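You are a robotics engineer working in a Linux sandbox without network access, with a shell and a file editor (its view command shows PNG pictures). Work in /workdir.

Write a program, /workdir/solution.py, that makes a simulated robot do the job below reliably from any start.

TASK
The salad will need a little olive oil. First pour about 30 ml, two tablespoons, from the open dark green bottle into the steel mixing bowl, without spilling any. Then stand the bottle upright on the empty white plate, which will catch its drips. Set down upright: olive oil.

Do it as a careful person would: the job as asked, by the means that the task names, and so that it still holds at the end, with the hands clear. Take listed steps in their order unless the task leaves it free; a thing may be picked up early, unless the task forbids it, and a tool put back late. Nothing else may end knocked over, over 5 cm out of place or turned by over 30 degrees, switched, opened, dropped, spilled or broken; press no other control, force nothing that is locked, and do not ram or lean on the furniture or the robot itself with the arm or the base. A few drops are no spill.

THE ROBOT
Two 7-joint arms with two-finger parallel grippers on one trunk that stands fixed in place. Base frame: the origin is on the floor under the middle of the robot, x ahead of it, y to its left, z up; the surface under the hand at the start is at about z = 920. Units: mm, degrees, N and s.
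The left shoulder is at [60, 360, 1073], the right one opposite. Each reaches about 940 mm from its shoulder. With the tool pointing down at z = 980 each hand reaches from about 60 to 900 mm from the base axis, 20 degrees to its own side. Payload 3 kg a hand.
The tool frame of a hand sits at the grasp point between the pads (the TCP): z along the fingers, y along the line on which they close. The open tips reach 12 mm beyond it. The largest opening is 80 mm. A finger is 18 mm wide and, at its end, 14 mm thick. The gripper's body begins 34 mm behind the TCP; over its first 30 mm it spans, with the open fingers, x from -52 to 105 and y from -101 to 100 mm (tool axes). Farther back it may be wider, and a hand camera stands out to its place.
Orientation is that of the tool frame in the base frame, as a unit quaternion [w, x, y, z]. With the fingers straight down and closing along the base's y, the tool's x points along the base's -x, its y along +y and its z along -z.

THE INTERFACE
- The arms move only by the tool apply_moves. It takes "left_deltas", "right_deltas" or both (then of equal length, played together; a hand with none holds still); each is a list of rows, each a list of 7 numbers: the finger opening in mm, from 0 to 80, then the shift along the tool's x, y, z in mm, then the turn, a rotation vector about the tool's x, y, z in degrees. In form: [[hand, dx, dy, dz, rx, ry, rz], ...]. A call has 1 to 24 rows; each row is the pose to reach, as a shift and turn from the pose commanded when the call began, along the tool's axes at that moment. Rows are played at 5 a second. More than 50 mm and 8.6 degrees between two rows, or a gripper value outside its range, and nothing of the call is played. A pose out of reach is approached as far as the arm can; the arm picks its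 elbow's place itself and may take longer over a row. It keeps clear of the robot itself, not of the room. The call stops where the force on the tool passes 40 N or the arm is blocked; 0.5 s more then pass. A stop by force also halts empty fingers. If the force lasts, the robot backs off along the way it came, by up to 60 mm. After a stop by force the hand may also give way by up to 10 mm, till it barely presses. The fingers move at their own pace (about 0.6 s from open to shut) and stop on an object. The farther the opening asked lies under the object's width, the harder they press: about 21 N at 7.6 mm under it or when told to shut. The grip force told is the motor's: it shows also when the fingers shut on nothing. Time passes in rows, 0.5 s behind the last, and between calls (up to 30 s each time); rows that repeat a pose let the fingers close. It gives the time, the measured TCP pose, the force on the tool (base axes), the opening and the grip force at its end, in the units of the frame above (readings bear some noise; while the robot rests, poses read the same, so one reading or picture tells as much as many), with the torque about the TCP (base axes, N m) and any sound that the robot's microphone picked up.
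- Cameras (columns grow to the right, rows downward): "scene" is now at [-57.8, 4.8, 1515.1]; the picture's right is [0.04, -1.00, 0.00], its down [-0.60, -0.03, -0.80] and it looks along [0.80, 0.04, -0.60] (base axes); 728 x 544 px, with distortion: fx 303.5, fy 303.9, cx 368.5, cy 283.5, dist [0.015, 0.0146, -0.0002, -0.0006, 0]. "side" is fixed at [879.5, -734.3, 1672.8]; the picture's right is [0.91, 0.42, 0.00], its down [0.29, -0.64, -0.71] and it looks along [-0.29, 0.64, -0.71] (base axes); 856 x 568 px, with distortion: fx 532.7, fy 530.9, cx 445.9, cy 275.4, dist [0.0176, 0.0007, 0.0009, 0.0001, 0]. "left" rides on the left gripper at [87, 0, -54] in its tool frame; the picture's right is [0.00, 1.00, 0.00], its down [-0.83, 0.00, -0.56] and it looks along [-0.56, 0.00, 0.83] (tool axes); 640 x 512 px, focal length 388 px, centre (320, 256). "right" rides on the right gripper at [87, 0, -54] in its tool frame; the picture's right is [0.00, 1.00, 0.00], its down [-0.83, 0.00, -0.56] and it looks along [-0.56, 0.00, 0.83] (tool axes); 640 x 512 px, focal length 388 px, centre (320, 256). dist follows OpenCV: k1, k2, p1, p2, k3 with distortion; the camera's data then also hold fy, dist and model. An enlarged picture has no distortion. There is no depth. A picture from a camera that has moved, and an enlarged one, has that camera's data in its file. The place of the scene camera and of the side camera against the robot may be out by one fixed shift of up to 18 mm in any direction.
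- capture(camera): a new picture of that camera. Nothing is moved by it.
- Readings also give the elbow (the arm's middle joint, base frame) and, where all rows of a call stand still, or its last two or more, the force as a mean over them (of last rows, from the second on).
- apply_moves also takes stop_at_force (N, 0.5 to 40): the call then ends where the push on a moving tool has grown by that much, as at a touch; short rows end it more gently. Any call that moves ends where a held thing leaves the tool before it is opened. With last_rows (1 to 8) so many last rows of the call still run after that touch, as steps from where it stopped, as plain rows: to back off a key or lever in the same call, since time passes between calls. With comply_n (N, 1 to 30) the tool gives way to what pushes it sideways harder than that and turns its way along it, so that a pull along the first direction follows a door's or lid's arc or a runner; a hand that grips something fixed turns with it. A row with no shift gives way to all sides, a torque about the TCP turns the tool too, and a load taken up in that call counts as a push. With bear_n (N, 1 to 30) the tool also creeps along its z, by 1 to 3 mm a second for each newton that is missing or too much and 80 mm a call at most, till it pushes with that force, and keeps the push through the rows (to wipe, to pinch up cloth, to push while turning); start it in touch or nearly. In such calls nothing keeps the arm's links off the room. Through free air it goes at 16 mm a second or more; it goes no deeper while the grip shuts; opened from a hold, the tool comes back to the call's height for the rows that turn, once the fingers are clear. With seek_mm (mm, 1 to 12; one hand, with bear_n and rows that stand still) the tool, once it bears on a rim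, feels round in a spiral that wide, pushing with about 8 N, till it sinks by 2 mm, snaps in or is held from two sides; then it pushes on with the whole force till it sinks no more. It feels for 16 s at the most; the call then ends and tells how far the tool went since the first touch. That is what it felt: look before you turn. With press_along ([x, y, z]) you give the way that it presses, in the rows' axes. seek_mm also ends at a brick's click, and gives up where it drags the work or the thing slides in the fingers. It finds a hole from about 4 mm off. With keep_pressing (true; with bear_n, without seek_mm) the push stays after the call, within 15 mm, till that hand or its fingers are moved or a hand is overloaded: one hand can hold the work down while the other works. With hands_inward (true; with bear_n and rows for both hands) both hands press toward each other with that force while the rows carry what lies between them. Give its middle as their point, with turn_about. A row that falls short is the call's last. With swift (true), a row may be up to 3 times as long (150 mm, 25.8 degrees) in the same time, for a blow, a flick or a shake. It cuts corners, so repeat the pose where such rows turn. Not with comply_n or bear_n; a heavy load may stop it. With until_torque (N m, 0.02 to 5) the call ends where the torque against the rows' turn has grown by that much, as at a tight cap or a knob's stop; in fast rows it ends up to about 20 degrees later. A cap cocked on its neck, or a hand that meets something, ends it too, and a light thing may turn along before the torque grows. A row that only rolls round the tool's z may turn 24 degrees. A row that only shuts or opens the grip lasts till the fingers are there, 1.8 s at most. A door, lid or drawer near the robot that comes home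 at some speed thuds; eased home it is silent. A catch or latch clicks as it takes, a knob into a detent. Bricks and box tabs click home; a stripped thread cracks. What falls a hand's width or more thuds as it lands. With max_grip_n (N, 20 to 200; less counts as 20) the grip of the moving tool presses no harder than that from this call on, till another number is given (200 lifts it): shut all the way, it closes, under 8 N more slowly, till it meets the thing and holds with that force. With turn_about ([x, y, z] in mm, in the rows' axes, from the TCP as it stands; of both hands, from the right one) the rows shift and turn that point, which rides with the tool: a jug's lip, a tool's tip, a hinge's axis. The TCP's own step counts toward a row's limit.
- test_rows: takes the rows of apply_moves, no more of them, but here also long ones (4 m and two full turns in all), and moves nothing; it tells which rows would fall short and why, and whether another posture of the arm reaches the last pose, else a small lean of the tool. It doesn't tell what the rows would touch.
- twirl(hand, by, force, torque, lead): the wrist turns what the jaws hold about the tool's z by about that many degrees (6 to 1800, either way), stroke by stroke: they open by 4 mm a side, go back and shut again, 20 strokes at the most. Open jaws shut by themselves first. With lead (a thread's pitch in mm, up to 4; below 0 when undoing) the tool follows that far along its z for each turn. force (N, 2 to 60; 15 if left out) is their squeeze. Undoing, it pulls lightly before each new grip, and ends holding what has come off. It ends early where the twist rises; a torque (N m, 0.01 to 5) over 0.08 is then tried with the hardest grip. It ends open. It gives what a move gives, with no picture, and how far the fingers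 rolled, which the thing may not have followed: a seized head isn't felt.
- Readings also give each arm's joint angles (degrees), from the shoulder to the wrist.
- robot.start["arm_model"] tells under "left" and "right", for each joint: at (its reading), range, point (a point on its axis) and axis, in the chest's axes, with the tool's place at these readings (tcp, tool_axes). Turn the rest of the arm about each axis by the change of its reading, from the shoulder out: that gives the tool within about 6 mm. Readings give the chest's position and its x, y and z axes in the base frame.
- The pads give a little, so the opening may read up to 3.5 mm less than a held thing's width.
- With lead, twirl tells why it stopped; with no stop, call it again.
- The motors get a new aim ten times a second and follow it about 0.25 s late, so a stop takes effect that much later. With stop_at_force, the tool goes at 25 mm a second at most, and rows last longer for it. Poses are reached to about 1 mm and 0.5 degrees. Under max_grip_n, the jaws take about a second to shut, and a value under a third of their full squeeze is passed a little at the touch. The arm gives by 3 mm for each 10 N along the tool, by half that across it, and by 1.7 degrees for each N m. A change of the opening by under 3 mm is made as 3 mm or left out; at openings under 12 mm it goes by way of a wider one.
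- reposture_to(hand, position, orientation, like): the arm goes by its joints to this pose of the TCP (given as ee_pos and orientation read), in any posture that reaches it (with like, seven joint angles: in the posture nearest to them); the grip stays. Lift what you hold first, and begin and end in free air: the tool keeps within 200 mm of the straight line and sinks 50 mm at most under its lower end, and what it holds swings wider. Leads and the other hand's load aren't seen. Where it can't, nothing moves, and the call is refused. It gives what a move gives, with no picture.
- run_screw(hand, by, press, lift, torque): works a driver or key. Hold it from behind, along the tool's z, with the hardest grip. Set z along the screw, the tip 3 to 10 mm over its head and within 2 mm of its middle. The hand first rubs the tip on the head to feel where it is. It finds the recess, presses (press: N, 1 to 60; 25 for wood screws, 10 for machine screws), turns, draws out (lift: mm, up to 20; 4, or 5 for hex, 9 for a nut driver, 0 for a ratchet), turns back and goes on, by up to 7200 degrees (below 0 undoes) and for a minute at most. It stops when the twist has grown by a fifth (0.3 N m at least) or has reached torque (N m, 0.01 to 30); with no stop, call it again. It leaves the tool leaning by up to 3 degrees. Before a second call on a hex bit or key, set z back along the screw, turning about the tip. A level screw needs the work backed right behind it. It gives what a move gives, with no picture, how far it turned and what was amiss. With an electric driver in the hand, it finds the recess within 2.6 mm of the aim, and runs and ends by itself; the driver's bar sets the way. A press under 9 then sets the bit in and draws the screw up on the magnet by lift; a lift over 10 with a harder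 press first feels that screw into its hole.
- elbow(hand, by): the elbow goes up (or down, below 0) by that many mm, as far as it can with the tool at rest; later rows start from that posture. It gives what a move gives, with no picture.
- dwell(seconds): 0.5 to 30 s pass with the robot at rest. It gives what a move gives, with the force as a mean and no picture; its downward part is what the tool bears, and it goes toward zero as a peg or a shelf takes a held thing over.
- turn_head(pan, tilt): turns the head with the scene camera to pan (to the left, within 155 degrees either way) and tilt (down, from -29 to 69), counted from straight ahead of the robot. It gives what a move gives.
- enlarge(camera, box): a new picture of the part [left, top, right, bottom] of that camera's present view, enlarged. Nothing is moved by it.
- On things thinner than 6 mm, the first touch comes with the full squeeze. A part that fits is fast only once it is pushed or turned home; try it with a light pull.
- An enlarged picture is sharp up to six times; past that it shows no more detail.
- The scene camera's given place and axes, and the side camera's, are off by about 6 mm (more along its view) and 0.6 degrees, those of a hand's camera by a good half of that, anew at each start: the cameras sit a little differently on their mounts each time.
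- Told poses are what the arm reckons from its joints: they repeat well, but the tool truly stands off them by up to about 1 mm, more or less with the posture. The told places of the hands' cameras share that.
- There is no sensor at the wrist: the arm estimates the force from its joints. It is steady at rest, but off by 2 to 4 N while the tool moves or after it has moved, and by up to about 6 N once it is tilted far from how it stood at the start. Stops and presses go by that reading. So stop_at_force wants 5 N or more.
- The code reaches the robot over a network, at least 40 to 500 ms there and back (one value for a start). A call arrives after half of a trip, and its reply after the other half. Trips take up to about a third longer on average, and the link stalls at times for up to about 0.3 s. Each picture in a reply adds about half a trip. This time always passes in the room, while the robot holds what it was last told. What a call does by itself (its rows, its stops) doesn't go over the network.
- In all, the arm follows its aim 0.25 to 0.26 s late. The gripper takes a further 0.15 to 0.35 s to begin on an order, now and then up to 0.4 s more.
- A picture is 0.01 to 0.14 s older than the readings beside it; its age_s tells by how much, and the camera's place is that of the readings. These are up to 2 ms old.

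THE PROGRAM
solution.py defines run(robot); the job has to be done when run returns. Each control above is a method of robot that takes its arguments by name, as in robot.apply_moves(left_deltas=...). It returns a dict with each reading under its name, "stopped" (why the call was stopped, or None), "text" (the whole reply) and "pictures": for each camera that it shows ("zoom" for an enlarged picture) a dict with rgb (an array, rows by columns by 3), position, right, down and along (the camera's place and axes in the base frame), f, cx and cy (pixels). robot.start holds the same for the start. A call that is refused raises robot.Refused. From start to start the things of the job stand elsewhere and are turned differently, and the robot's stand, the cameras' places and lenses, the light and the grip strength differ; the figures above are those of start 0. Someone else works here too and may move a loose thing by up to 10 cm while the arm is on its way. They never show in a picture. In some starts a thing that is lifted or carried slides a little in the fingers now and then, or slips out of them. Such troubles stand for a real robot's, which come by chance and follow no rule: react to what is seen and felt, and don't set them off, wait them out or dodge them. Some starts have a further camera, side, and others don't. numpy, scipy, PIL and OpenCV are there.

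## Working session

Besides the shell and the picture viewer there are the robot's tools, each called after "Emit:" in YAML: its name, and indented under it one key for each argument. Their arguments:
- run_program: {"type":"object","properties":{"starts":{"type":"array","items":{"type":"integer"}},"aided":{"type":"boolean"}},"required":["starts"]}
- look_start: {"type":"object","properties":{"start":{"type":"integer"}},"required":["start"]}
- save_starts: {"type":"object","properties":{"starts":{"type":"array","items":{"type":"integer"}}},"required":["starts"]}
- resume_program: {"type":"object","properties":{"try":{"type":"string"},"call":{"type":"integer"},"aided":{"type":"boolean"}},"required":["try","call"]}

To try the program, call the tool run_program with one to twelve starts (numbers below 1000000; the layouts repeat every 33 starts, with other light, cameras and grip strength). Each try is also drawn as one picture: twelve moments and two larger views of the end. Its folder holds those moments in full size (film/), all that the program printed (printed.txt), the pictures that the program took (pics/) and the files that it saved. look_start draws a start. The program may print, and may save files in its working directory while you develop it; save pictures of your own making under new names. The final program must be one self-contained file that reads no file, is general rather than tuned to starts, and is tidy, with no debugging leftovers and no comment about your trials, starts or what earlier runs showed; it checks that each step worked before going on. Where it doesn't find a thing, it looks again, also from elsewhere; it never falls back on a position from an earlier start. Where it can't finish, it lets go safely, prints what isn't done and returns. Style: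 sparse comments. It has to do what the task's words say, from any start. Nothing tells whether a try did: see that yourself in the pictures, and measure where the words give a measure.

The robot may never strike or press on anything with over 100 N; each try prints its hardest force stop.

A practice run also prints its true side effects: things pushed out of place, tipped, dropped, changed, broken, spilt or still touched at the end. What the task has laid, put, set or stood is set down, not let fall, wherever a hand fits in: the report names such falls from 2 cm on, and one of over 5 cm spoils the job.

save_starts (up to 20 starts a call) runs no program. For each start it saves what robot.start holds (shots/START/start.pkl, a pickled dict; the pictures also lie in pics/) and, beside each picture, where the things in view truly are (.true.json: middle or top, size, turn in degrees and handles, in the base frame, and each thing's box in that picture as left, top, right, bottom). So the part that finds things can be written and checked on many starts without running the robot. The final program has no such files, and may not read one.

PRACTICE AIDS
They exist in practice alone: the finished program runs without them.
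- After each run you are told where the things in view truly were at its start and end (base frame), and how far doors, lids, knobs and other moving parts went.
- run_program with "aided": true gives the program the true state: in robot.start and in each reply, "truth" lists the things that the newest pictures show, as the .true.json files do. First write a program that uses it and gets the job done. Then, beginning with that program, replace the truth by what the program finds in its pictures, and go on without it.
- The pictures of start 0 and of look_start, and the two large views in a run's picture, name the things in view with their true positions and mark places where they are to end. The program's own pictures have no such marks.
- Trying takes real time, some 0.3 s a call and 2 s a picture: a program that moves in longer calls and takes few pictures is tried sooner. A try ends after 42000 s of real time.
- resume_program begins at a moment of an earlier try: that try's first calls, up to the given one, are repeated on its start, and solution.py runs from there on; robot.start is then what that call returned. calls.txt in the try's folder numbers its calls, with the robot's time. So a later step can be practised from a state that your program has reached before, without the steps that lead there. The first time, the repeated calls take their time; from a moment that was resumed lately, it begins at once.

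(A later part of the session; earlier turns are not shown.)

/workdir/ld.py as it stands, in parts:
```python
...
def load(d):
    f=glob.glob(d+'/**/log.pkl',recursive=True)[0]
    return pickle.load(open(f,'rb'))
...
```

View /workdir/view/m.png

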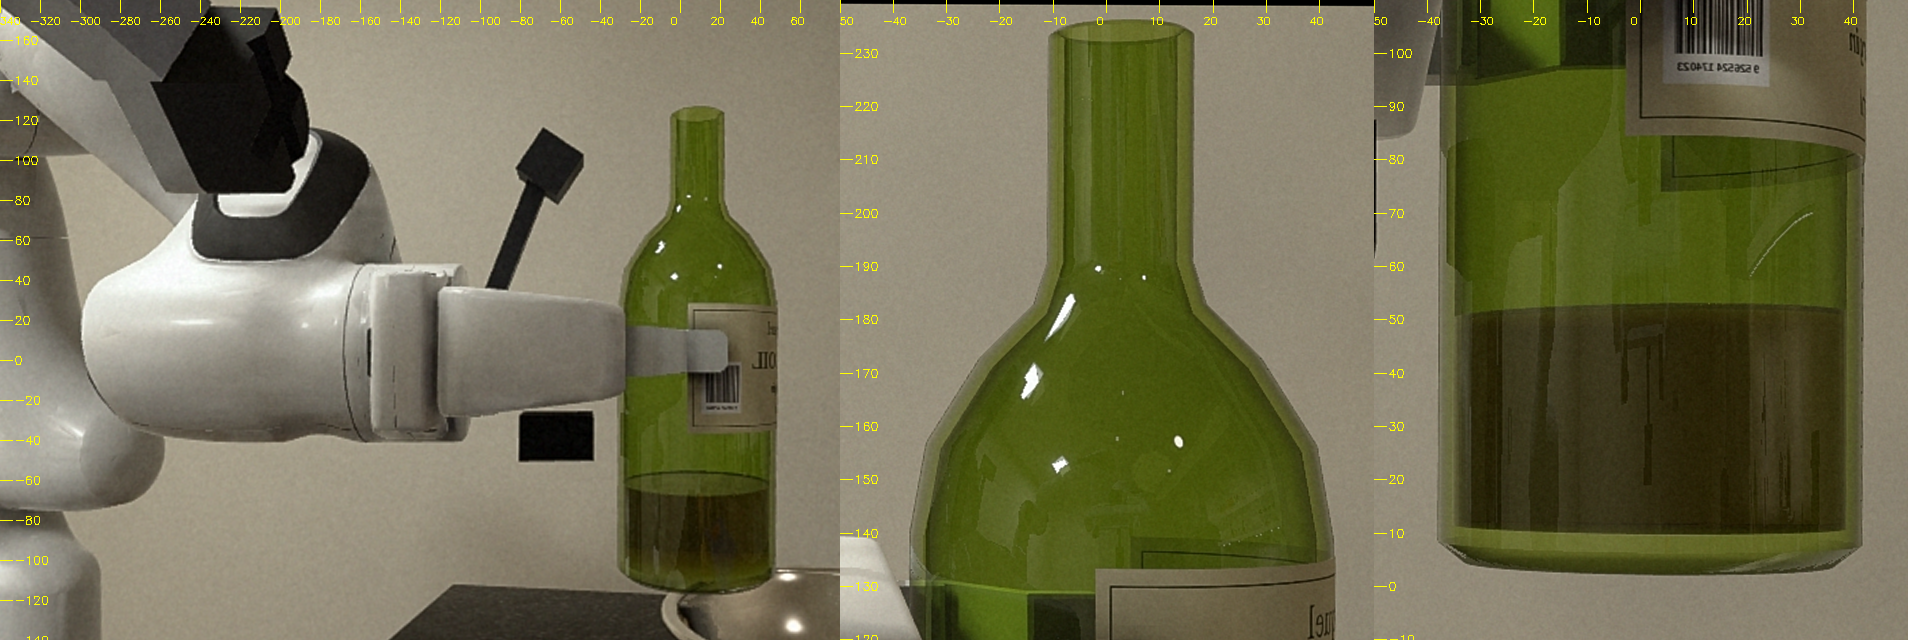

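```bash
cd /workdir && ls && cat lib0.py && cat e4.py && cat ld.py mont.py
```

```text
e1.py
e2.py
e3.py
e4.py
e5.py
kin.py
ld.py
lib0.py
mont.py
pics
runs
shots
solution.py
start0
view
import numpy as np, pickle, cv2
from scipy.spatial.transform import Rotation as Rot
np.set_printoptions(precision=2,suppress=True,linewidth=200)
UP=np.array([0,0,1.])
def Rz(a):
    c,s=np.cos(a),np.sin(a); return np.array([[c,-s,0],[s,c,0],[0,0,1]])
def Ry(a):
    c,s=np.cos(a),np.sin(a); return np.array([[c,0,s],[0,1,0],[-s,0,c]])
def side(yaw,roll=0):
    z=np.array([np.cos(np.radians(yaw)),np.sin(np.radians(yaw)),0]); y=np.cross(z,UP)
    return np.c_[UP,y,z]@Rz(np.radians(roll))
S=np.array([60,-360,1073.]); LIM=np.array([[-164.0, 164.0], [-99.0, 99.0], [-164.0, 164.0], [6.0, 174.0], [-164.0, 164.0], [-33.0, 179.0], [-209.0, 119.0]])
def aik(p,R,q7):
    out=[]
    R6=R@Rz(-np.radians(q7)); W=p-R6@np.array([-88,0,207.]); D=S-W; L=np.linalg.norm(D)
    a=np.hypot(82.5,316); b=np.hypot(82.5,384)
    c=(L*L-a*a-b*b)/(2*a*b)
    if abs(c)>1: return out
    q4=np.arccos(c)+np.arctan2(82.5,316)+np.arctan2(82.5,384)
    v=Ry(-q4)@np.array([-82.5,0,-316])+np.array([82.5,0,-384]); d=R6.T@D
    r=np.hypot(d[0],d[2])
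    if abs(v[2])>r: return out
    for sg in (1,-1):
        q6=np.arctan2(-d[0],d[2])+sg*np.arccos(v[2]/r)
        e=Ry(q6)@d
        q5=-np.arctan2(e[1]/v[0],e[0]/v[0])
        R3=R6@Ry(-q6)@Rz(-q5)@Ry(-q4)
        q2=np.arccos(np.clip(R3[2,2],-1,1)); q1=np.arctan2(R3[1,2],R3[0,2]); q3=np.arctan2(R3[2,1],-R3[2,0])
        q=np.degrees([q1,q2,q3,q4,q5,q6,0]); q=(q+180)%360-180; q[6]=q7
        out.append((min((q-LIM[:,0]).min(),(LIM[:,1]-q).min()),q,W,S+R3@np.array([82.5,0,316])))
    return out
def best_q(p,R):
    b=None
    for q7 in range(-205,119,2):
        for m,q,W,E in aik(p,R,q7):
            sc=min(m,25)+0.02*(E[2]-1200)
            if m>0 and W[2]>p[2]-20 and (b is None or sc>b[0]): b=(sc,q)
    return None if b is None else b[1]
def quat(R):
    x,y,z,w=Rot.from_matrix(R).as_quat(); return [float(w),float(x),float(y),float(z)]
def mat(q): return Rot.from_quat([q[1],q[2],q[3],q[0]]).as_matrix()
class Hand:
    def __init__(s,robot,name):
        s.r=robot; s.n=name; s.sync(robot.start); s.w=80.
        if robot.start[name+'_width']<79 or robot.start[name+'_gripper_force']>5: s.w=0.
    def sync(s,rep):
        s.last=rep; s.p=np.array(rep[s.n+'_ee_pos'],float); s.R=mat(rep[s.n+'_orientation'])
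    def rows(s,poses):
        return [[float(s.w),*map(float,s.R.T@(p-s.p)),*map(float,Rot.from_matrix(s.R.T@R).as_rotvec(degrees=True))] for p,R in poses]
    def play(s,poses,**kw):
        for i in range(0,len(poses),24):
            ch=poses[i:i+24]
            rep=s.r.apply_moves(**{s.n+'_deltas':s.rows(ch)},**kw)
            s.last=rep
            if rep['stopped']:
                print('STOP',rep['stopped']); s.sync(rep); return rep
            s.p,s.R=np.array(ch[-1][0],float),ch[-1][1]
        return rep
    def line(s,p,R=None,step=35,turn=6,ease=True):
        R=s.R if R is None else R; p=np.array(p,float)
        rv=Rot.from_matrix(s.R.T@R).as_rotvec()
        n=max(np.linalg.norm(p-s.p)/step,np.degrees(np.linalg.norm(rv))/turn)
        n=max(1,int(np.ceil(n*(1.5 if ease else 1))))
        t=np.arange(1,n+1)/n
        if ease: t=t*t*(3-2*t)
        return [(s.p+(p-s.p)*k,s.R@Rot.from_rotvec(rv*k).as_matrix()) for k in t]
    def go(s,p,R=None,step=45,turn=8,ease=True,**kw):
        return s.play(s.line(p,R,step,turn,ease),**kw)
    def grip(s,w,**kw):
        s.w=w; return s.play([(s.p,s.R)]*3,**kw)
    def repost(s,p,R,like=None):
        kw={} if like is None else {'like':[float(a) for a in like]}
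        rep=s.r.reposture_to(hand=s.n,position=[float(a) for a in p],orientation=quat(R),**kw)
        s.last=rep; s.p,s.R=np.array(p,float),R
        return rep
    def show(s,tag,rep=None):
        r=rep or s.last; n=s.n
        dR=Rot.from_matrix(s.R.T@mat(r[n+'_orientation'])).as_rotvec(degrees=True)
        print(tag,'t',r['time'],'p',r[n+'_ee_pos'],'dp',np.array(r[n+'_ee_pos'])-s.p,'dR',dR,'F',r.get(n+'_mean force',r[n+'_ft_force']),'M',r[n+'_moment'],'w',r[n+'_width'],r[n+'_gripper_force'],'q',r[n+'_joint angles'])
def proj(p, X):
    d = np.array(X,float)-p['position']
    return np.array([p['cx']+p['f']*d@p['right']/(d@p['along']), p['cy']+p['f']*d@p['down']/(d@p['along'])]), d@p['along']
def zoom(robot,cam,pic,X,half):
    (cx,cy),d=proj(pic,X); h=half*pic['f']/d
    H,W=pic['rgb'].shape[:2]
    return robot.enlarge(camera=cam,box=[int(max(0,cx-h)),int(max(0,cy-h)),int(min(W,cx+h)),int(min(H,cy+h))])
def T(rep,name):
    for o in rep.get('truth',[]):
        if name in o['name']: return o
CAMP=np.array([87,0,-54.]); CAMR=np.array([[0,1,0],[-0.8263,0,-0.5632],[-0.5632,0,0.8263]]).T
def look_pose(eye,at,up=UP):
    a=np.array(at,float)-eye; a/=np.linalg.norm(a); r=np.cross(a,up); r/=np.linalg.norm(r); d=np.cross(a,r)
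    R=Rot.from_matrix(np.c_[r,d,a]@CAMR.T).as_matrix()
    return np.array(eye,float)-R@CAMP,R
def down_pose(eye,az,pitch):
    f=np.array([np.cos(np.radians(az)),np.sin(np.radians(az)),0]); c,s=np.cos(np.radians(pitch)),np.sin(np.radians(pitch))
    z=c*f-s*UP; x=-s*f-c*UP; R=np.c_[x,np.cross(z,x),z]
    return np.array(eye,float)-R@CAMP,R
def az(v): return np.degrees(np.arctan2(v[1],v[0]))
def run(robot):
    s=robot.start; log=[]
    R=Hand(robot,'right'); L=Hand(robot,'left')
    b=np.array(T(s,'bottle')['centre']); b[2]=920
    w=np.array(T(s,'bowl')['centre']); w[2]=920
    pl=np.array(T(s,'plate')['centre']); pl[2]=920
    def cap(cam,tag):
        r=robot.capture(camera=cam); log.append((tag,r['pictures'][cam],r['truth'],R.last if cam=='right' else L.last)); return r
    def zm(pic,X,h,tag):
        r=zoom(robot,'left',pic,X,h); log.append((tag,r['pictures']['zoom'],r['truth'],R.last)); return r
    L.go(*down_pose([480,380,1360],-50,80)); cap('left','survey')
    yaw=az(b-S)-30
    Rg=side(yaw); z=Rg[:,2]
    g=b+UP*105-z*6
    p0=g-z*150+UP*170
    R.repost(p0,Rg,best_q(p0,Rg))
    R.go(g-z*150)
    for attempt in range(4):
        b=np.array(T(cap('right','far'),'bottle')['centre']); b[2]=920; g=b+UP*105-z*6
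        R.go(g-z*45); cap('right','near')
        R.go(g,step=5,stop_at_force=8); cap('right','at')
        R.grip(0); cap('right','grip')
        R.go(g+UP*20,step=15); o=T(cap('right','lift'),'bottle'); print('lift',o['foot_top_z'],o['tilt'],R.last['right_ft_force'],R.last['right_gripper_force'])
        if o['foot_top_z'][0]>930: break
        R.go(g,step=10,stop_at_force=10); R.grip(80); R.go(g-z*150)
    R.go(g+UP*120,step=30); o=T(cap('right','lift2'),'bottle'); print('lift2',o['foot_top_z'],o['tilt'])
    st=np.array([680,-120,1160.]); Rs=side(az(st-S)-32)
    def level(tag):
        L.go(*down_pose([640,230,1105],-83,40)); R.go(st,Rs,step=35)
        robot.dwell(seconds=1)
        r=cap('left',tag+'wide'); o=T(r,'bottle'); print(tag,Rs.T@(o['centre']-st),o['tilt'])
        zm(r['pictures']['left'],st+Rs[:,2]*6-UP*65,60,tag); cap('right',tag+'hand')
    level('level0')
    yaw=az(w-S)-35; R0=side(yaw)
    base=w+R0[:,1]*(123+22)-R0[:,2]*12
    def pose(th): return base+UP*(185+55*(1-min(1,th/80))),side(yaw,-th)
    R.go(*pose(0),step=35)
    eye=np.array([650,70,1290.]); L.go(*down_pose(eye,az(w-eye),60))
    r=cap('left','bowlwide'); pic=r['pictures']['left']; print('bowl',T(r,'bowl')['centre'])
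    R.play([pose(t) for t in np.arange(6,85,6)]); R.show('84')
    def snap(tag):
        im=zm(pic,w+UP*40,135,tag)['pictures']['zoom']['rgb'].astype(float)+5
        return im
    ref=snap('ref')
    def yel(im):
        d=np.log(im[...,0]/im[...,2])-np.log(ref[...,0]/ref[...,2]); d=cv2.blur(d,(5,5))[230:,150:500]
        return (d*(d>0.15)).sum()/1000
    def wt(th,n):
        out=[]
        for k in range(n):
            r=robot.dwell(seconds=0.5); out.append(r['right_mean force'][2]); log.append(('w',th,r['time'],out[-1]))
        return out
    th=84
    while th<100:
        th+=1; R.play([pose(th)]); f=wt(th,3); y=yel(snap(f'p{th}')); print(th,R.last['time'],f,round(y,1))
        if y>0.3: break
    th+=1.5; R.play([pose(th)]); f0=None
    for k in range(14):
        f=wt(th,1)[0]; f0=f if f0 is None else f0
        y=yel(snap(f'h{th}')); print(th,log[-2][2],round(f-f0,2),round(y,1))
        if f-f0>0.22: break
    R.play([pose(t) for t in (th-6,th-12,84)]); robot.dwell(seconds=2); print('end',yel(snap('end')))
    R.play([pose(t) for t in np.arange(78,-1,-6)]); print('end',yel(snap('end2')))
    level('level1')
    L.go(*down_pose([560,500,1370],az(pl-[560,500,0]),85))
    Rp=side(az(pl-S)-30); p=pl+UP*(9+105)-Rp[:,2]*6
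    R.go(p+UP*60,Rp,step=35); r=cap('left','plate'); print('plate',T(r,'plate')['centre'],pl)
    R.go(p+UP*15,step=15); R.go(p-UP*8,step=3,stop_at_force=7); R.show('down')
    R.grip(80); R.go(R.p-Rp[:,2]*30,step=8); R.go(R.p-Rp[:,2]*80+UP*20); cap('right','done')
    pickle.dump(log,open('log.pkl','wb'))
import pickle,glob,numpy as np,cv2
from mont import mont
def load(d):
    f=glob.glob(d+'/**/log.pkl',recursive=True)[0]
    return pickle.load(open(f,'rb'))
def pics(log): return [e for e in log if e[0]!='w']
import sys,cv2,numpy as np,os
def mont(files,out,cols=3,w=640,gain=1.0,labels=None):
    ims=[]
    for i,f in enumerate(files):
        im=cv2.imread(f) if isinstance(f,str) else f
        if gain!=1: im=(255*(im/255.)**(1/gain)).astype(np.uint8)
        h=int(w*0.8)
        s=min(w/im.shape[1],h/im.shape[0])
        im=cv2.resize(im,None,fx=s,fy=s,interpolation=cv2.INTER_AREA if s<1 else cv2.INTER_CUBIC)
        c=np.zeros((h,w,3),np.uint8); c[:im.shape[0],:im.shape[1]]=im[:h,:w]
        lab=labels[i] if labels else (os.path.basename(f) if isinstance(f,str) else str(i))
        cv2.putText(c,lab,(4,16),0,0.5,(0,255,255),1)
        ims.append(c)
    while len(ims)%cols: ims.append(np.zeros_like(ims[0]))
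    cv2.imwrite(out,np.vstack([np.hstack(ims[i:i+cols]) for i in range(0,len(ims),cols)]))
if __name__=='__main__':
    mont(sys.argv[5:],sys.argv[1],int(sys.argv[2]),int(sys.argv[3]),float(sys.argv[4]))
```

```bash
cd /workdir && ls shots/0 shots/0/pics && cat shots/0/pics/*scene.true.json | head -c 3000; ls runs; cat e5.py
```

```text
shots/0:
pics
start.pkl

shots/0/pics:
000_left.json
000_left.png
000_left.true.json
000_right.json
000_right.png
000_right.true.json
000_scene.json
000_scene.png
000_scene.true.json
000_side.json
000_side.png
000_side.true.json
{"time_s": 0.0, "things": [{"name": "olive oil bottle", "centre": [730.0, -113.0, 1034.0], "size": [78.0, 78.0, 228.0], "yaw": 112.0, "tilt": 0, "foot_top_z": [920.0, 1148.0], "box": [404, 220, 433, 294]}, {"name": "steel mixing bowl", "centre": [730.0, -333.0, 955.0], "size": [231.0, 228.0, 70.0], "yaw": -4.0, "tilt": 0, "foot_top_z": [920.0, 990.0], "box": [452, 253, 532, 303]}, {"name": "salad plate", "centre": [747.0, 207.0, 932.0], "size": [210.0, 207.0, 25.0], "yaw": -71.0, "tilt": 0, "foot_top_z": [920.0, 945.0], "box": [284, 257, 350, 295]}]}002_start0
003_start0
004_start0
005_start0
006_start1
006_start10
006_start11
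006_start12
006_start2
006_start3
006_start4
006_start5
006_start6
006_start7
006_start8
006_start9
007_start1
007_start12
007_start3
008_start2
def run(robot):
    s=robot.start; log=[]
    R=Hand(robot,'right'); L=Hand(robot,'left')
    b=np.array(T(s,'bottle')['centre']); b[2]=920
    def cap(cam,tag):
        r=robot.capture(camera=cam); log.append((tag,r['pictures'][cam],r['truth'],R.last)); return r
    def zm(pic,X,h,tag):
        r=zoom(robot,'left',pic,X,h); log.append((tag,r['pictures']['zoom'],r['truth'],R.last)); return r
    L.go(*down_pose([480,380,1360],-50,80))
    yaw=az(b-S)-30
    Rg=side(yaw); z=Rg[:,2]
    g=b+UP*105-z*6
    p0=g-z*150+UP*170
    R.repost(p0,Rg,best_q(p0,Rg))
    R.go(g-z*150); R.go(g-z*45); R.go(g,step=5,stop_at_force=8)
    R.grip(0); R.go(g+UP*120,step=30)
    st=np.array([680,-120,1160.]); Rs=side(-10)
    R.go(st,Rs,step=35)
    L.go(*down_pose([700,270,1160],-100,40))
    pic=cap('left','wide')['pictures']['left']
    zm(pic,st-Rs[:,2]*130,220,'hand')
    L.go(*down_pose([700,270,1215],-100,40))
    pic=cap('left','wide2')['pictures']['left']
    zm(pic,st+Rs[:,2]*6+UP*65,65,'top')
    L.go(*down_pose([700,270,1075],-100,40))
    pic=cap('left','wide3')['pictures']['left']
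    zm(pic,st+Rs[:,2]*6-UP*60,65,'bottom')
    pickle.dump(log,open('log.pkl','wb'))
```

```bash
cd /workdir && python3 mont.py view/m.png 4 480 1.3 shots/{0,1,2,3,4,5,6,7,8,9,10,11}/pics/000_scene.png; python3 mont.py view/m2.png 4 480 1.3 shots/{0,1,2,3,4,5}/pics/000_{left,right}.png; for i in $(seq 0 19); do ls shots/$i/pics/*side.png 2>/dev/null; done | wc -l
```

```text
20
```

View /workdir/view/m.png

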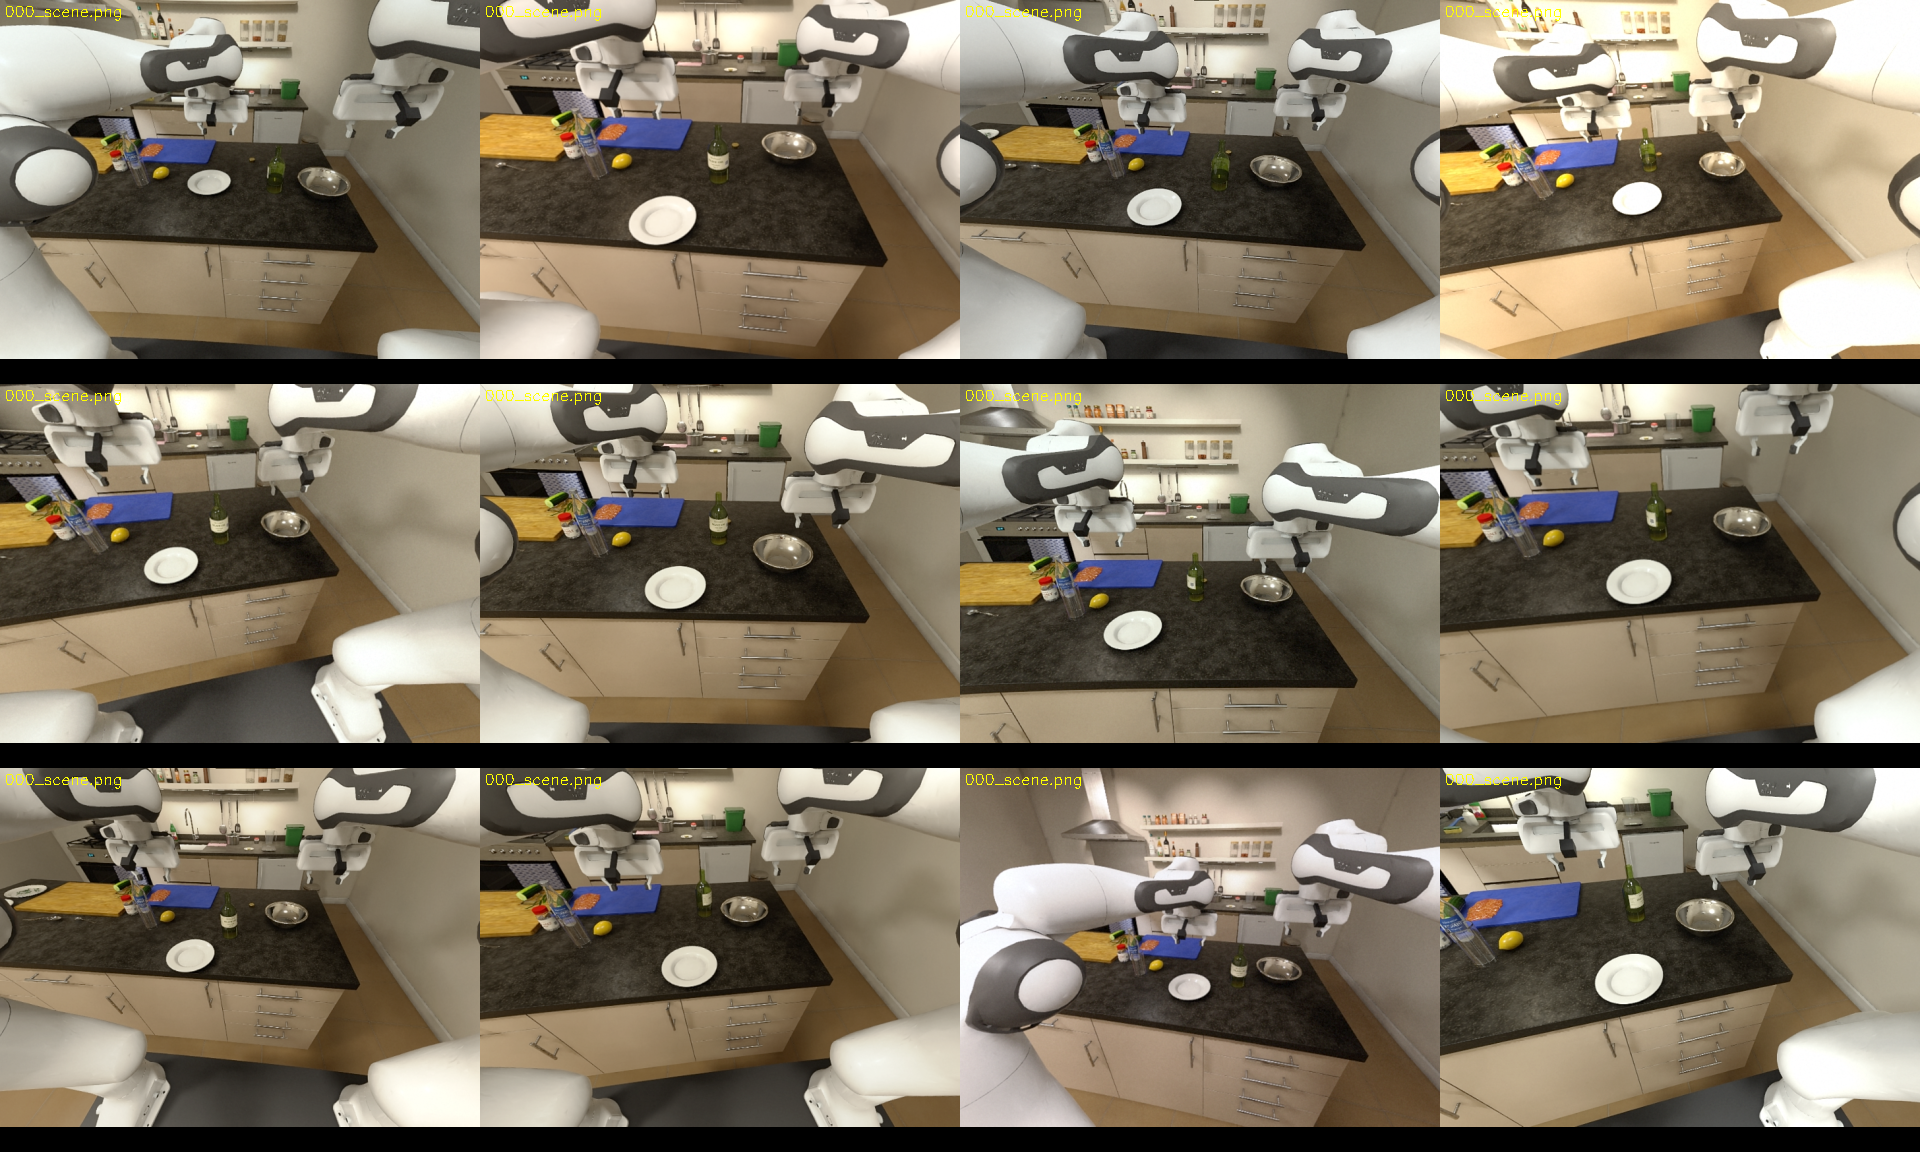

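View /workdir/view/m2.png

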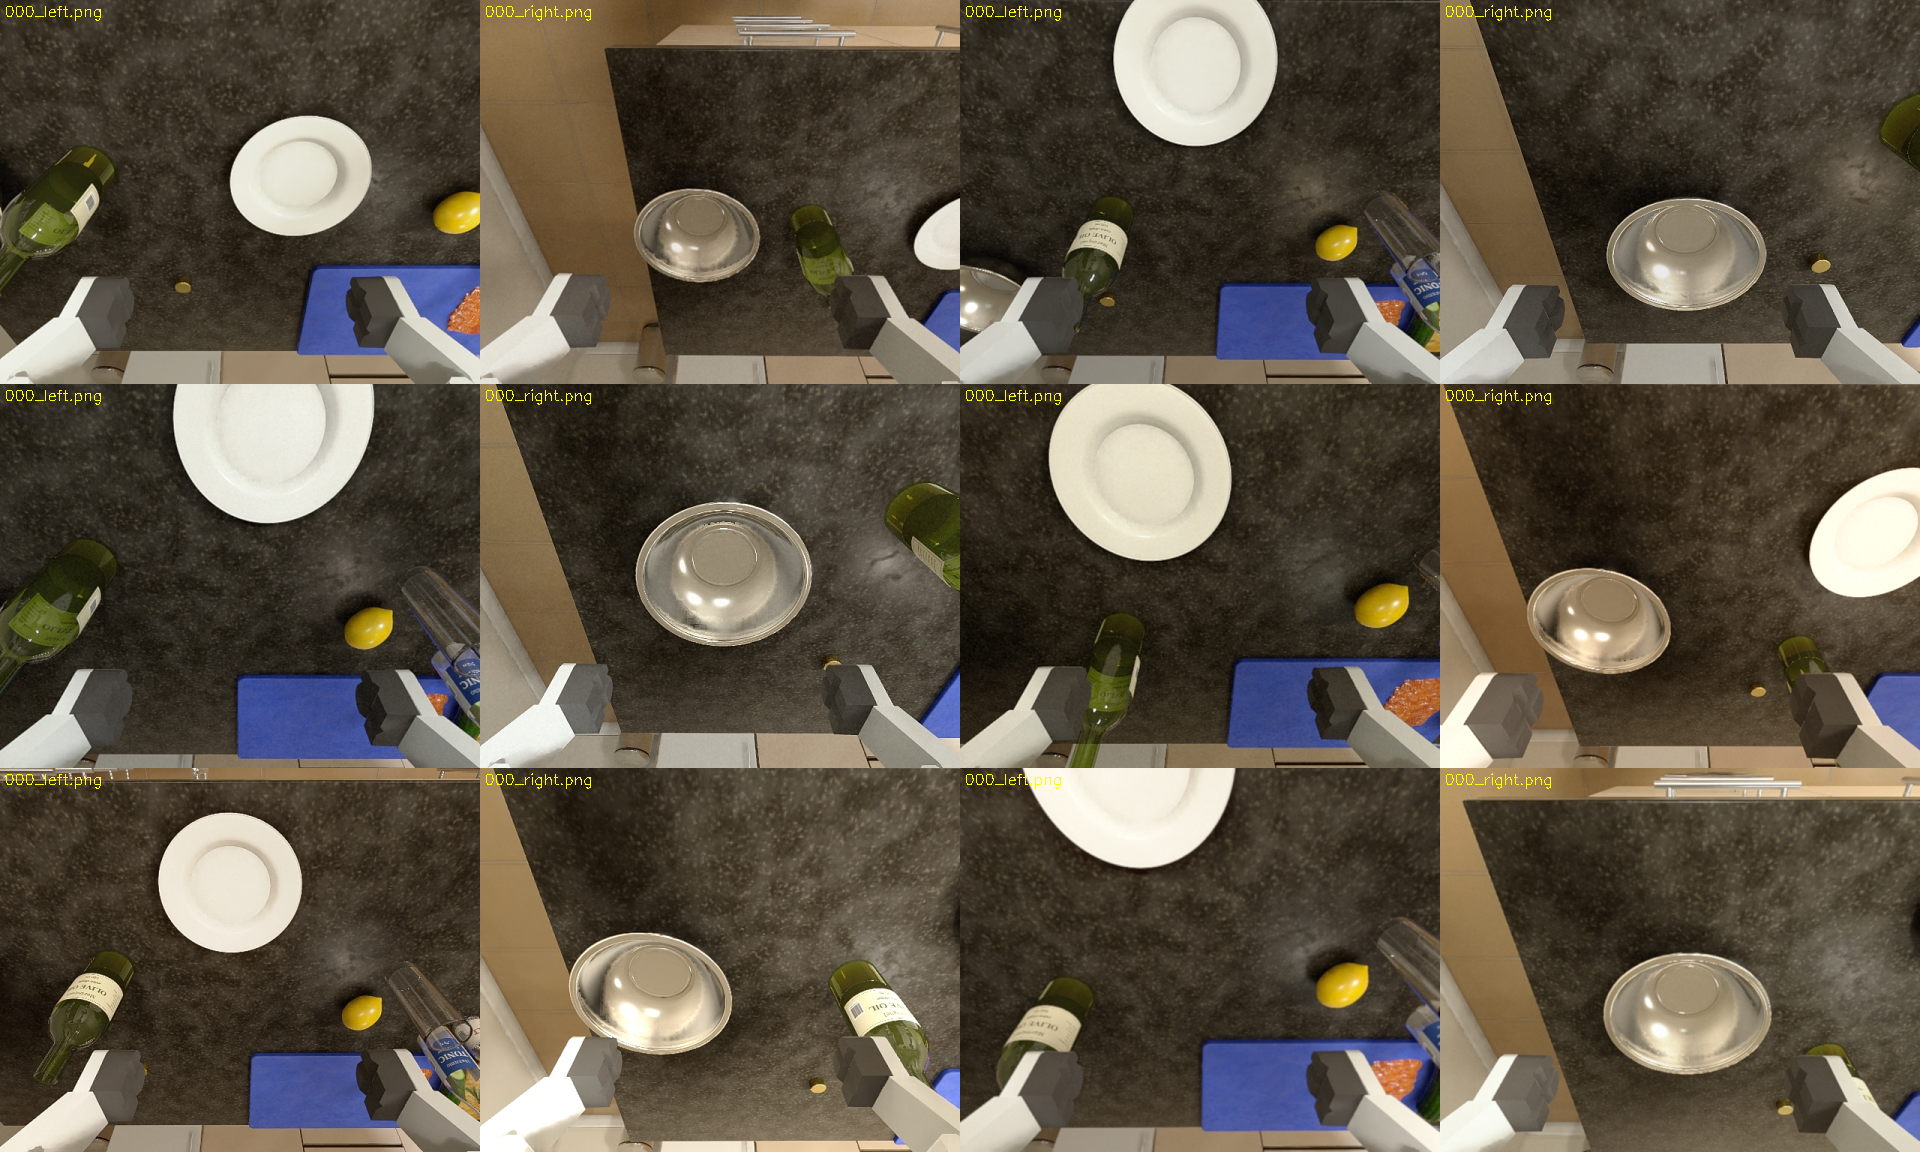

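```bash
cd /workdir && ls runs/006_start1 runs/006_start1/pics && cat runs/006_start1/printed.txt | cut -c1-400 && cat e2.py | head -50; ls -la e*.py; cat runs/006_start1/pics/*right.json | head -c 1200; python3 -c "
import pickle
s=pickle.load(open('shots/0/start.pkl','rb'))
for k,v in s['pictures'].items(): print(k,{a:b for a,b in v.items() if a!='rgb'})
print(s['arm_model']['right'])
"
```

```text
runs/006_start1:
calls.txt
film
film.png
pics
printed.txt
solution.py

runs/006_start1/pics:
000_left.json
000_left.png
000_right.json
000_right.png
000_scene.json
000_scene.png
000_side.json
000_side.png
001_zoom.json
001_zoom.png
006_right.json
006_right.png
008_right.json
008_right.png
012_right.json
012_right.png
016_right.json
016_right.png
{'name': 'olive oil bottle', 'centre': [698.0, 102.0, 1034.0], 'size': [78.0, 78.0, 228.0], 'yaw': -101.0, 'tilt': 0, 'foot_top_z': [920.0, 1148.0]}
{'name': 'olive oil bottle', 'centre': [698.0, 102.0, 1034.0], 'size': [78.0, 78.0, 228.0], 'yaw': -101.0, 'tilt': 0, 'foot_top_z': [920.0, 1148.0]}
off 3.5 t 12.2 p [667.4, 95.4, 1029.7] dp [-0.13  0.07 -0.3 ] dR [0.17 0.   0.08] F [2.3, 1.0, 1.1] M [-0.33, -0.38, 0.34] w 80.1 0.0 q [74.4, 35.1, -36.6, 102.3, -123.4, 42.9, -23.2]
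at t 15.4 p [692.1, 97.8, 1030.5] dp [-0.29 -0.1   0.5 ] dR [0.09 0.01 0.16] F [1.2, 3.9, 1.7] M [-0.32, -0.27, 0.32] w 80.1 0.1 q [72.3, 38.7, -37.3, 97.0, -122.9, 39.8, -23.0]
{'name': 'olive oil bottle', 'centre': [706.0, 101.0, 1034.0], 'size': [78.0, 78.0, 228.0], 'yaw': -113.0, 'tilt': 0, 'foot_top_z': [920.0, 1149.0]} moved [0.   1.82 7.85]
grip t 17.8 p [691.9, 98.1, 1030.8] dp [-0.49  0.2   0.8 ] dR [ 0.09 -0.   -0.  ] F [1.17, 2.96, 3.04] M [-0.38, -0.26, 0.31] w 77.0 28.5 q [72.3, 38.7, -37.3, 97.0, -122.8, 39.8, -23.4]
lift t 19.1 p [692.6, 97.5, 1059.6] dp [ 0.21 -0.4  -0.4 ] dR [ 0.09 -0.   -0.  ] F [2.8, 0.5, -4.7] M [-0.25, -0.29, 0.26] w 77.0 28.3 q [72.4, 35.8, -37.8, 97.0, -122.2, 38.3, -26.2]
{'name': 'olive oil bottle', 'centre': [706.0, 99.0, 1063.0], 'size': [78.0, 78.0, 228.0], 'yaw': -112.0, 'tilt': 1, 'foot_top_z': [948.0, 1178.0]} in hand [ 3.    0.31 13.65]
def run(robot):
    s=robot.start
    R=Hand(robot,'right'); L=Hand(robot,'left')
    b=np.array(T(s,'bottle')['centre']); b[2]=920
    w=np.array(T(s,'bowl')['centre']); w[2]=920
    rep=L.go([450,480,1330]); print(rep['pictures'].keys())
    yaw=np.degrees(np.arctan2(*(b-S)[1::-1]))-30
    Rg=side(yaw); z=Rg[:,2]
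    g=b+UP*110-z*6
    p0=g-z*150+UP*170
    R.repost(p0,Rg,best_q(p0,Rg))
    R.go(g-z*250+UP*20)
    pic=robot.capture(camera='right')['pictures']['right']
    R.go(g-z*150)
    pic=robot.capture(camera='right')['pictures']['right']
    R.go(g-z*60)
    pic=robot.capture(camera='right')['pictures']['right']
    R.go(g-z*20,step=6)
    R.go(g,step=4,stop_at_force=8)
    R.grip(0)
    pic=robot.capture(camera='right')['pictures']['right']
    R.go(g+UP*110,step=25); R.show('lift')
    yaw=np.degrees(np.arctan2(*(w-S)[1::-1]))-35
    R0=side(yaw)
    lip=w+UP*135+R0[:,1]*40-R0[:,2]*10
    lt=np.array([118,-11,6.])
    def pose(th):
        Rr=side(yaw,-th); k=min(1,th/75)
        return lip+UP*(1-k)*200-Rr@lt,Rr
    R.go(*pose(0),step=30); R.show('over')
    eye=w+np.array([40,330,330])
    p,Rl=look_pose(eye,w+UP*70+np.array([0,-60,0]))
    print(L.repost(p,Rl)['text'])
    def snap(tag):
        r=robot.capture(camera='left'); pic=r['pictures']['left']
        zoom(robot,'left',pic,w+UP*60+np.array([0,-60,0]),170)
        print(tag,T(r,'bottle'),T(r,'bowl'))
    snap(0)
    R.play([pose(t) for t in np.arange(3,76,3)]); R.show('75'); snap(75)
    for th in range(80,99,2):
        R.play([pose(th-1),pose(th)]); 
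        for k in range(3): R.show(th,robot.dwell(seconds=0.5))
        snap(th)
    R.play([pose(t) for t in np.arange(95,-1,-5)]); snap(0)
-rw-r--r-- 1 agent agent 1190 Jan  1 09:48 e1.py
-rw-r--r-- 1 agent agent 1688 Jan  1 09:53 e2.py
-rw-r--r-- 1 agent agent 1056 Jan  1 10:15 e3.py
-rw-r--r-- 1 agent agent 3624 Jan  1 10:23 e4.py
-rw-r--r-- 1 agent agent 1176 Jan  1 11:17 e5.py
{"position": [566.2, -194.7, 1279.9], "right": [-0.0006, 1.0, -0.0004], "down": [0.8273, 0.0008, 0.5616], "along": [0.5616, 0.0001, -0.8273], "f": 388.2, "cx": 320.0, "cy": 256.0, "age_s": 0.047}{"position": [490.0, 79.7, 1116.7], "right": [0.1039, -0.9946, -0.003], "down": [-0.5594, -0.056, -0.8271], "along": [0.8224, 0.0876, -0.5622], "f": 388.2, "cx": 320.0, "cy": 256.0, "age_s": 0.029}{"position": [579.9, 88.2, 1116.7], "right": [0.1035, -0.9946, -0.0029], "down": [-0.5602, -0.0559, -0.8265], "along": [0.8219, 0.0871, -0.5629], "f": 388.2, "cx": 320.0, "cy": 256.0, "age_s": 0.043}{"position": [639.2, 91.5, 1117.4], "right": [0.105, -0.9944, -0.0038], "down": [-0.5601, -0.0561, -0.8265], "along": [0.8218, 0.0889, -0.5629], "f": 388.2, "cx": 320.0, "cy": 256.0, "age_s": 0.043}{"position": [639.6, 91.6, 1146.0], "right": [0.1051, -0.9944, 0.0011], "down": [-0.5591, -0.0601, -0.8269], "along": [0.8224, 0.0863, -0.5623], "f": 388.2, "cx": 320.0, "cy": 256.0, "age_s": 0.042}scene {'position': array([ -57.8,    4.8, 1515.1]), 'right': array([ 0.045, -0.999,  0.   ]), 'down': array([-0.5963, -0.0268, -0.8023]), 'along': array([ 0.8015,  0.0361, -0.5969]), 'f': 303.5, 'cx': 368.5, 'cy': 283.5, 'fy': 303.9, 'dist': array([ 0.015 ,  0.0146, -0.0002, -0.0006,  0.    ]), 'model': 'radial', 'age_s': 0.043}
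right {'position': array([ 355.1, -290.8, 1378.3]), 'right': array([-4.e-04,  1.e+00, -6.e-04]), 'down': array([8.263e-01, 7.000e-04, 5.632e-01]), 'along': array([ 5.632e-01, -2.000e-04, -8.263e-01]), 'f': 388.2, 'cx': 320.0, 'cy': 256.0, 'age_s': 0.053}
left {'position': array([ 513.2,  118.6, 1313.6]), 'right': array([ 6.e-04,  1.e+00, -5.e-04]), 'down': array([ 8.262e-01, -2.000e-04,  5.634e-01]), 'along': array([ 5.634e-01, -7.000e-04, -8.262e-01]), 'f': 388.2, 'cx': 320.0, 'cy': 256.0, 'age_s': 0.037}
side {'position': array([ 879.5, -734.3, 1672.8]), 'right': array([0.9098, 0.4151, 0.    ]), 'down': array([ 0.2939, -0.6441, -0.7062]), 'along': array([-0.2932,  0.6425, -0.708 ]), 'f': 532.7, 'cx': 445.9, 'cy': 275.4, 'fy': 530.9, 'dist': array([0.0176, 0.0007, 0.0009, 0.0001, 0.    ]), 'model': 'radial', 'age_s': 0.052}
{'at': [3.38, -26.81, 4.78, 108.03, 2.18, 98.72, 7.94], 'range': [[-164.0, 164.0], [-99.0, 99.0], [-164.0, 164.0], [6.0, 174.0], [-164.0, 164.0], [-33.0, 179.0], [-209.0, 119.0]], 'point': [[60.0, -360.0, 0.0], [60.0, -360.0, 0.0], [-82.3, -368.4, 282.0], [-9.4, -357.2, 319.1], [353.7, -303.2, 458.7], [353.7, -303.2, 458.7], [440.8, -291.0, 351.6]], 'axis': [[0.0, 0.0, 1.0], [-0.0589, 0.9983, 0.0], [-0.4502, -0.0266, 0.8925], [-0.133, 0.9904, -0.0376], [0.9789, 0.1372, 0.1512], [-0.1387, 0.9903, 0.0], [-0.0005, -0.0001, -1.0]], 'slides': [False, False, False, False, False, False, False], 'tcp': [440.8, -291.0, 251.6], 'tool_axes': [[-1.0, -0.0006, 0.0005], [-0.0006, 1.0, -0.0001], [-0.0005, -0.0001, -1.0]]}
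```

```bash
cd /workdir && cat e3.py && python3 mont.py view/m.png 4 480 1.4 runs/006_start{1,3,6,10}/pics/{006,008,012,016}_right.png
```

```text
def run(robot):
    s=robot.start
    R=Hand(robot,'right'); L=Hand(robot,'left')
    b=np.array(T(s,'bottle')['centre']); b[2]=920
    zoom(robot,'scene',s['pictures']['scene'],b+UP*110,135)
    rep=L.go([450,480,1330])
    yaw=np.degrees(np.arctan2(*(b-S)[1::-1]))-30
    Rg=side(yaw); z=Rg[:,2]
    g=b+UP*110-z*6
    p0=g-z*150+UP*170
    R.repost(p0,Rg,best_q(p0,Rg))
    R.go(g-z*150)
    r=robot.capture(camera='right'); print(T(r,'bottle'))
    b=np.array(T(r,'bottle')['centre']); b[2]=920; g=b+UP*110-z*6
    R.go(g-z*60)
    r=robot.capture(camera='right'); print(T(r,'bottle'))
    off=[1.5,2.5,3.5,5][int(abs(s['left_ee_pos'][0])*10)%4]
    g=g+Rg[:,1]*off
    R.go(g-z*25,step=6); R.show(f'off {off}')
    R.go(g,step=3,stop_at_force=8); R.show('at')
    r=robot.capture(camera='right'); o=T(r,'bottle'); print(o, 'moved', Rg.T@(np.array(o['centre'])-b-UP*114))
    R.grip(0); R.show('grip')
    R.go(g+UP*30,step=15); R.show('lift')
    r=robot.capture(camera='right'); o=T(r,'bottle'); print(o, 'in hand', Rg.T@(np.array(o['centre'])-R.p))[ WARN:0@0.212] global loadsave.cpp:275 findDecoder imread_('runs/006_start10/pics/012_right.png'): can't open/read file: check file path/integrity
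Traceback (most recent call last):
  File "/workdir/mont.py", line 17, in <module>
    mont(sys.argv[5:],sys.argv[1],int(sys.argv[2]),int(sys.argv[3]),float(sys.argv[4]))
    ~~~~^^^^^^^^^^^^^^^^^^^^^^^^^^^^^^^^^^^^^^^^^^^^^^^^^^^^^^^^^^^^^^^^^^^^^^^^^^^^^^^
  File "/workdir/mont.py", line 6, in mont
    if gain!=1: im=(255*(im/255.)**(1/gain)).astype(np.uint8)
                         ~~^~~~~
TypeError: unsupported operand type(s) for /: 'NoneType' and 'float'
```

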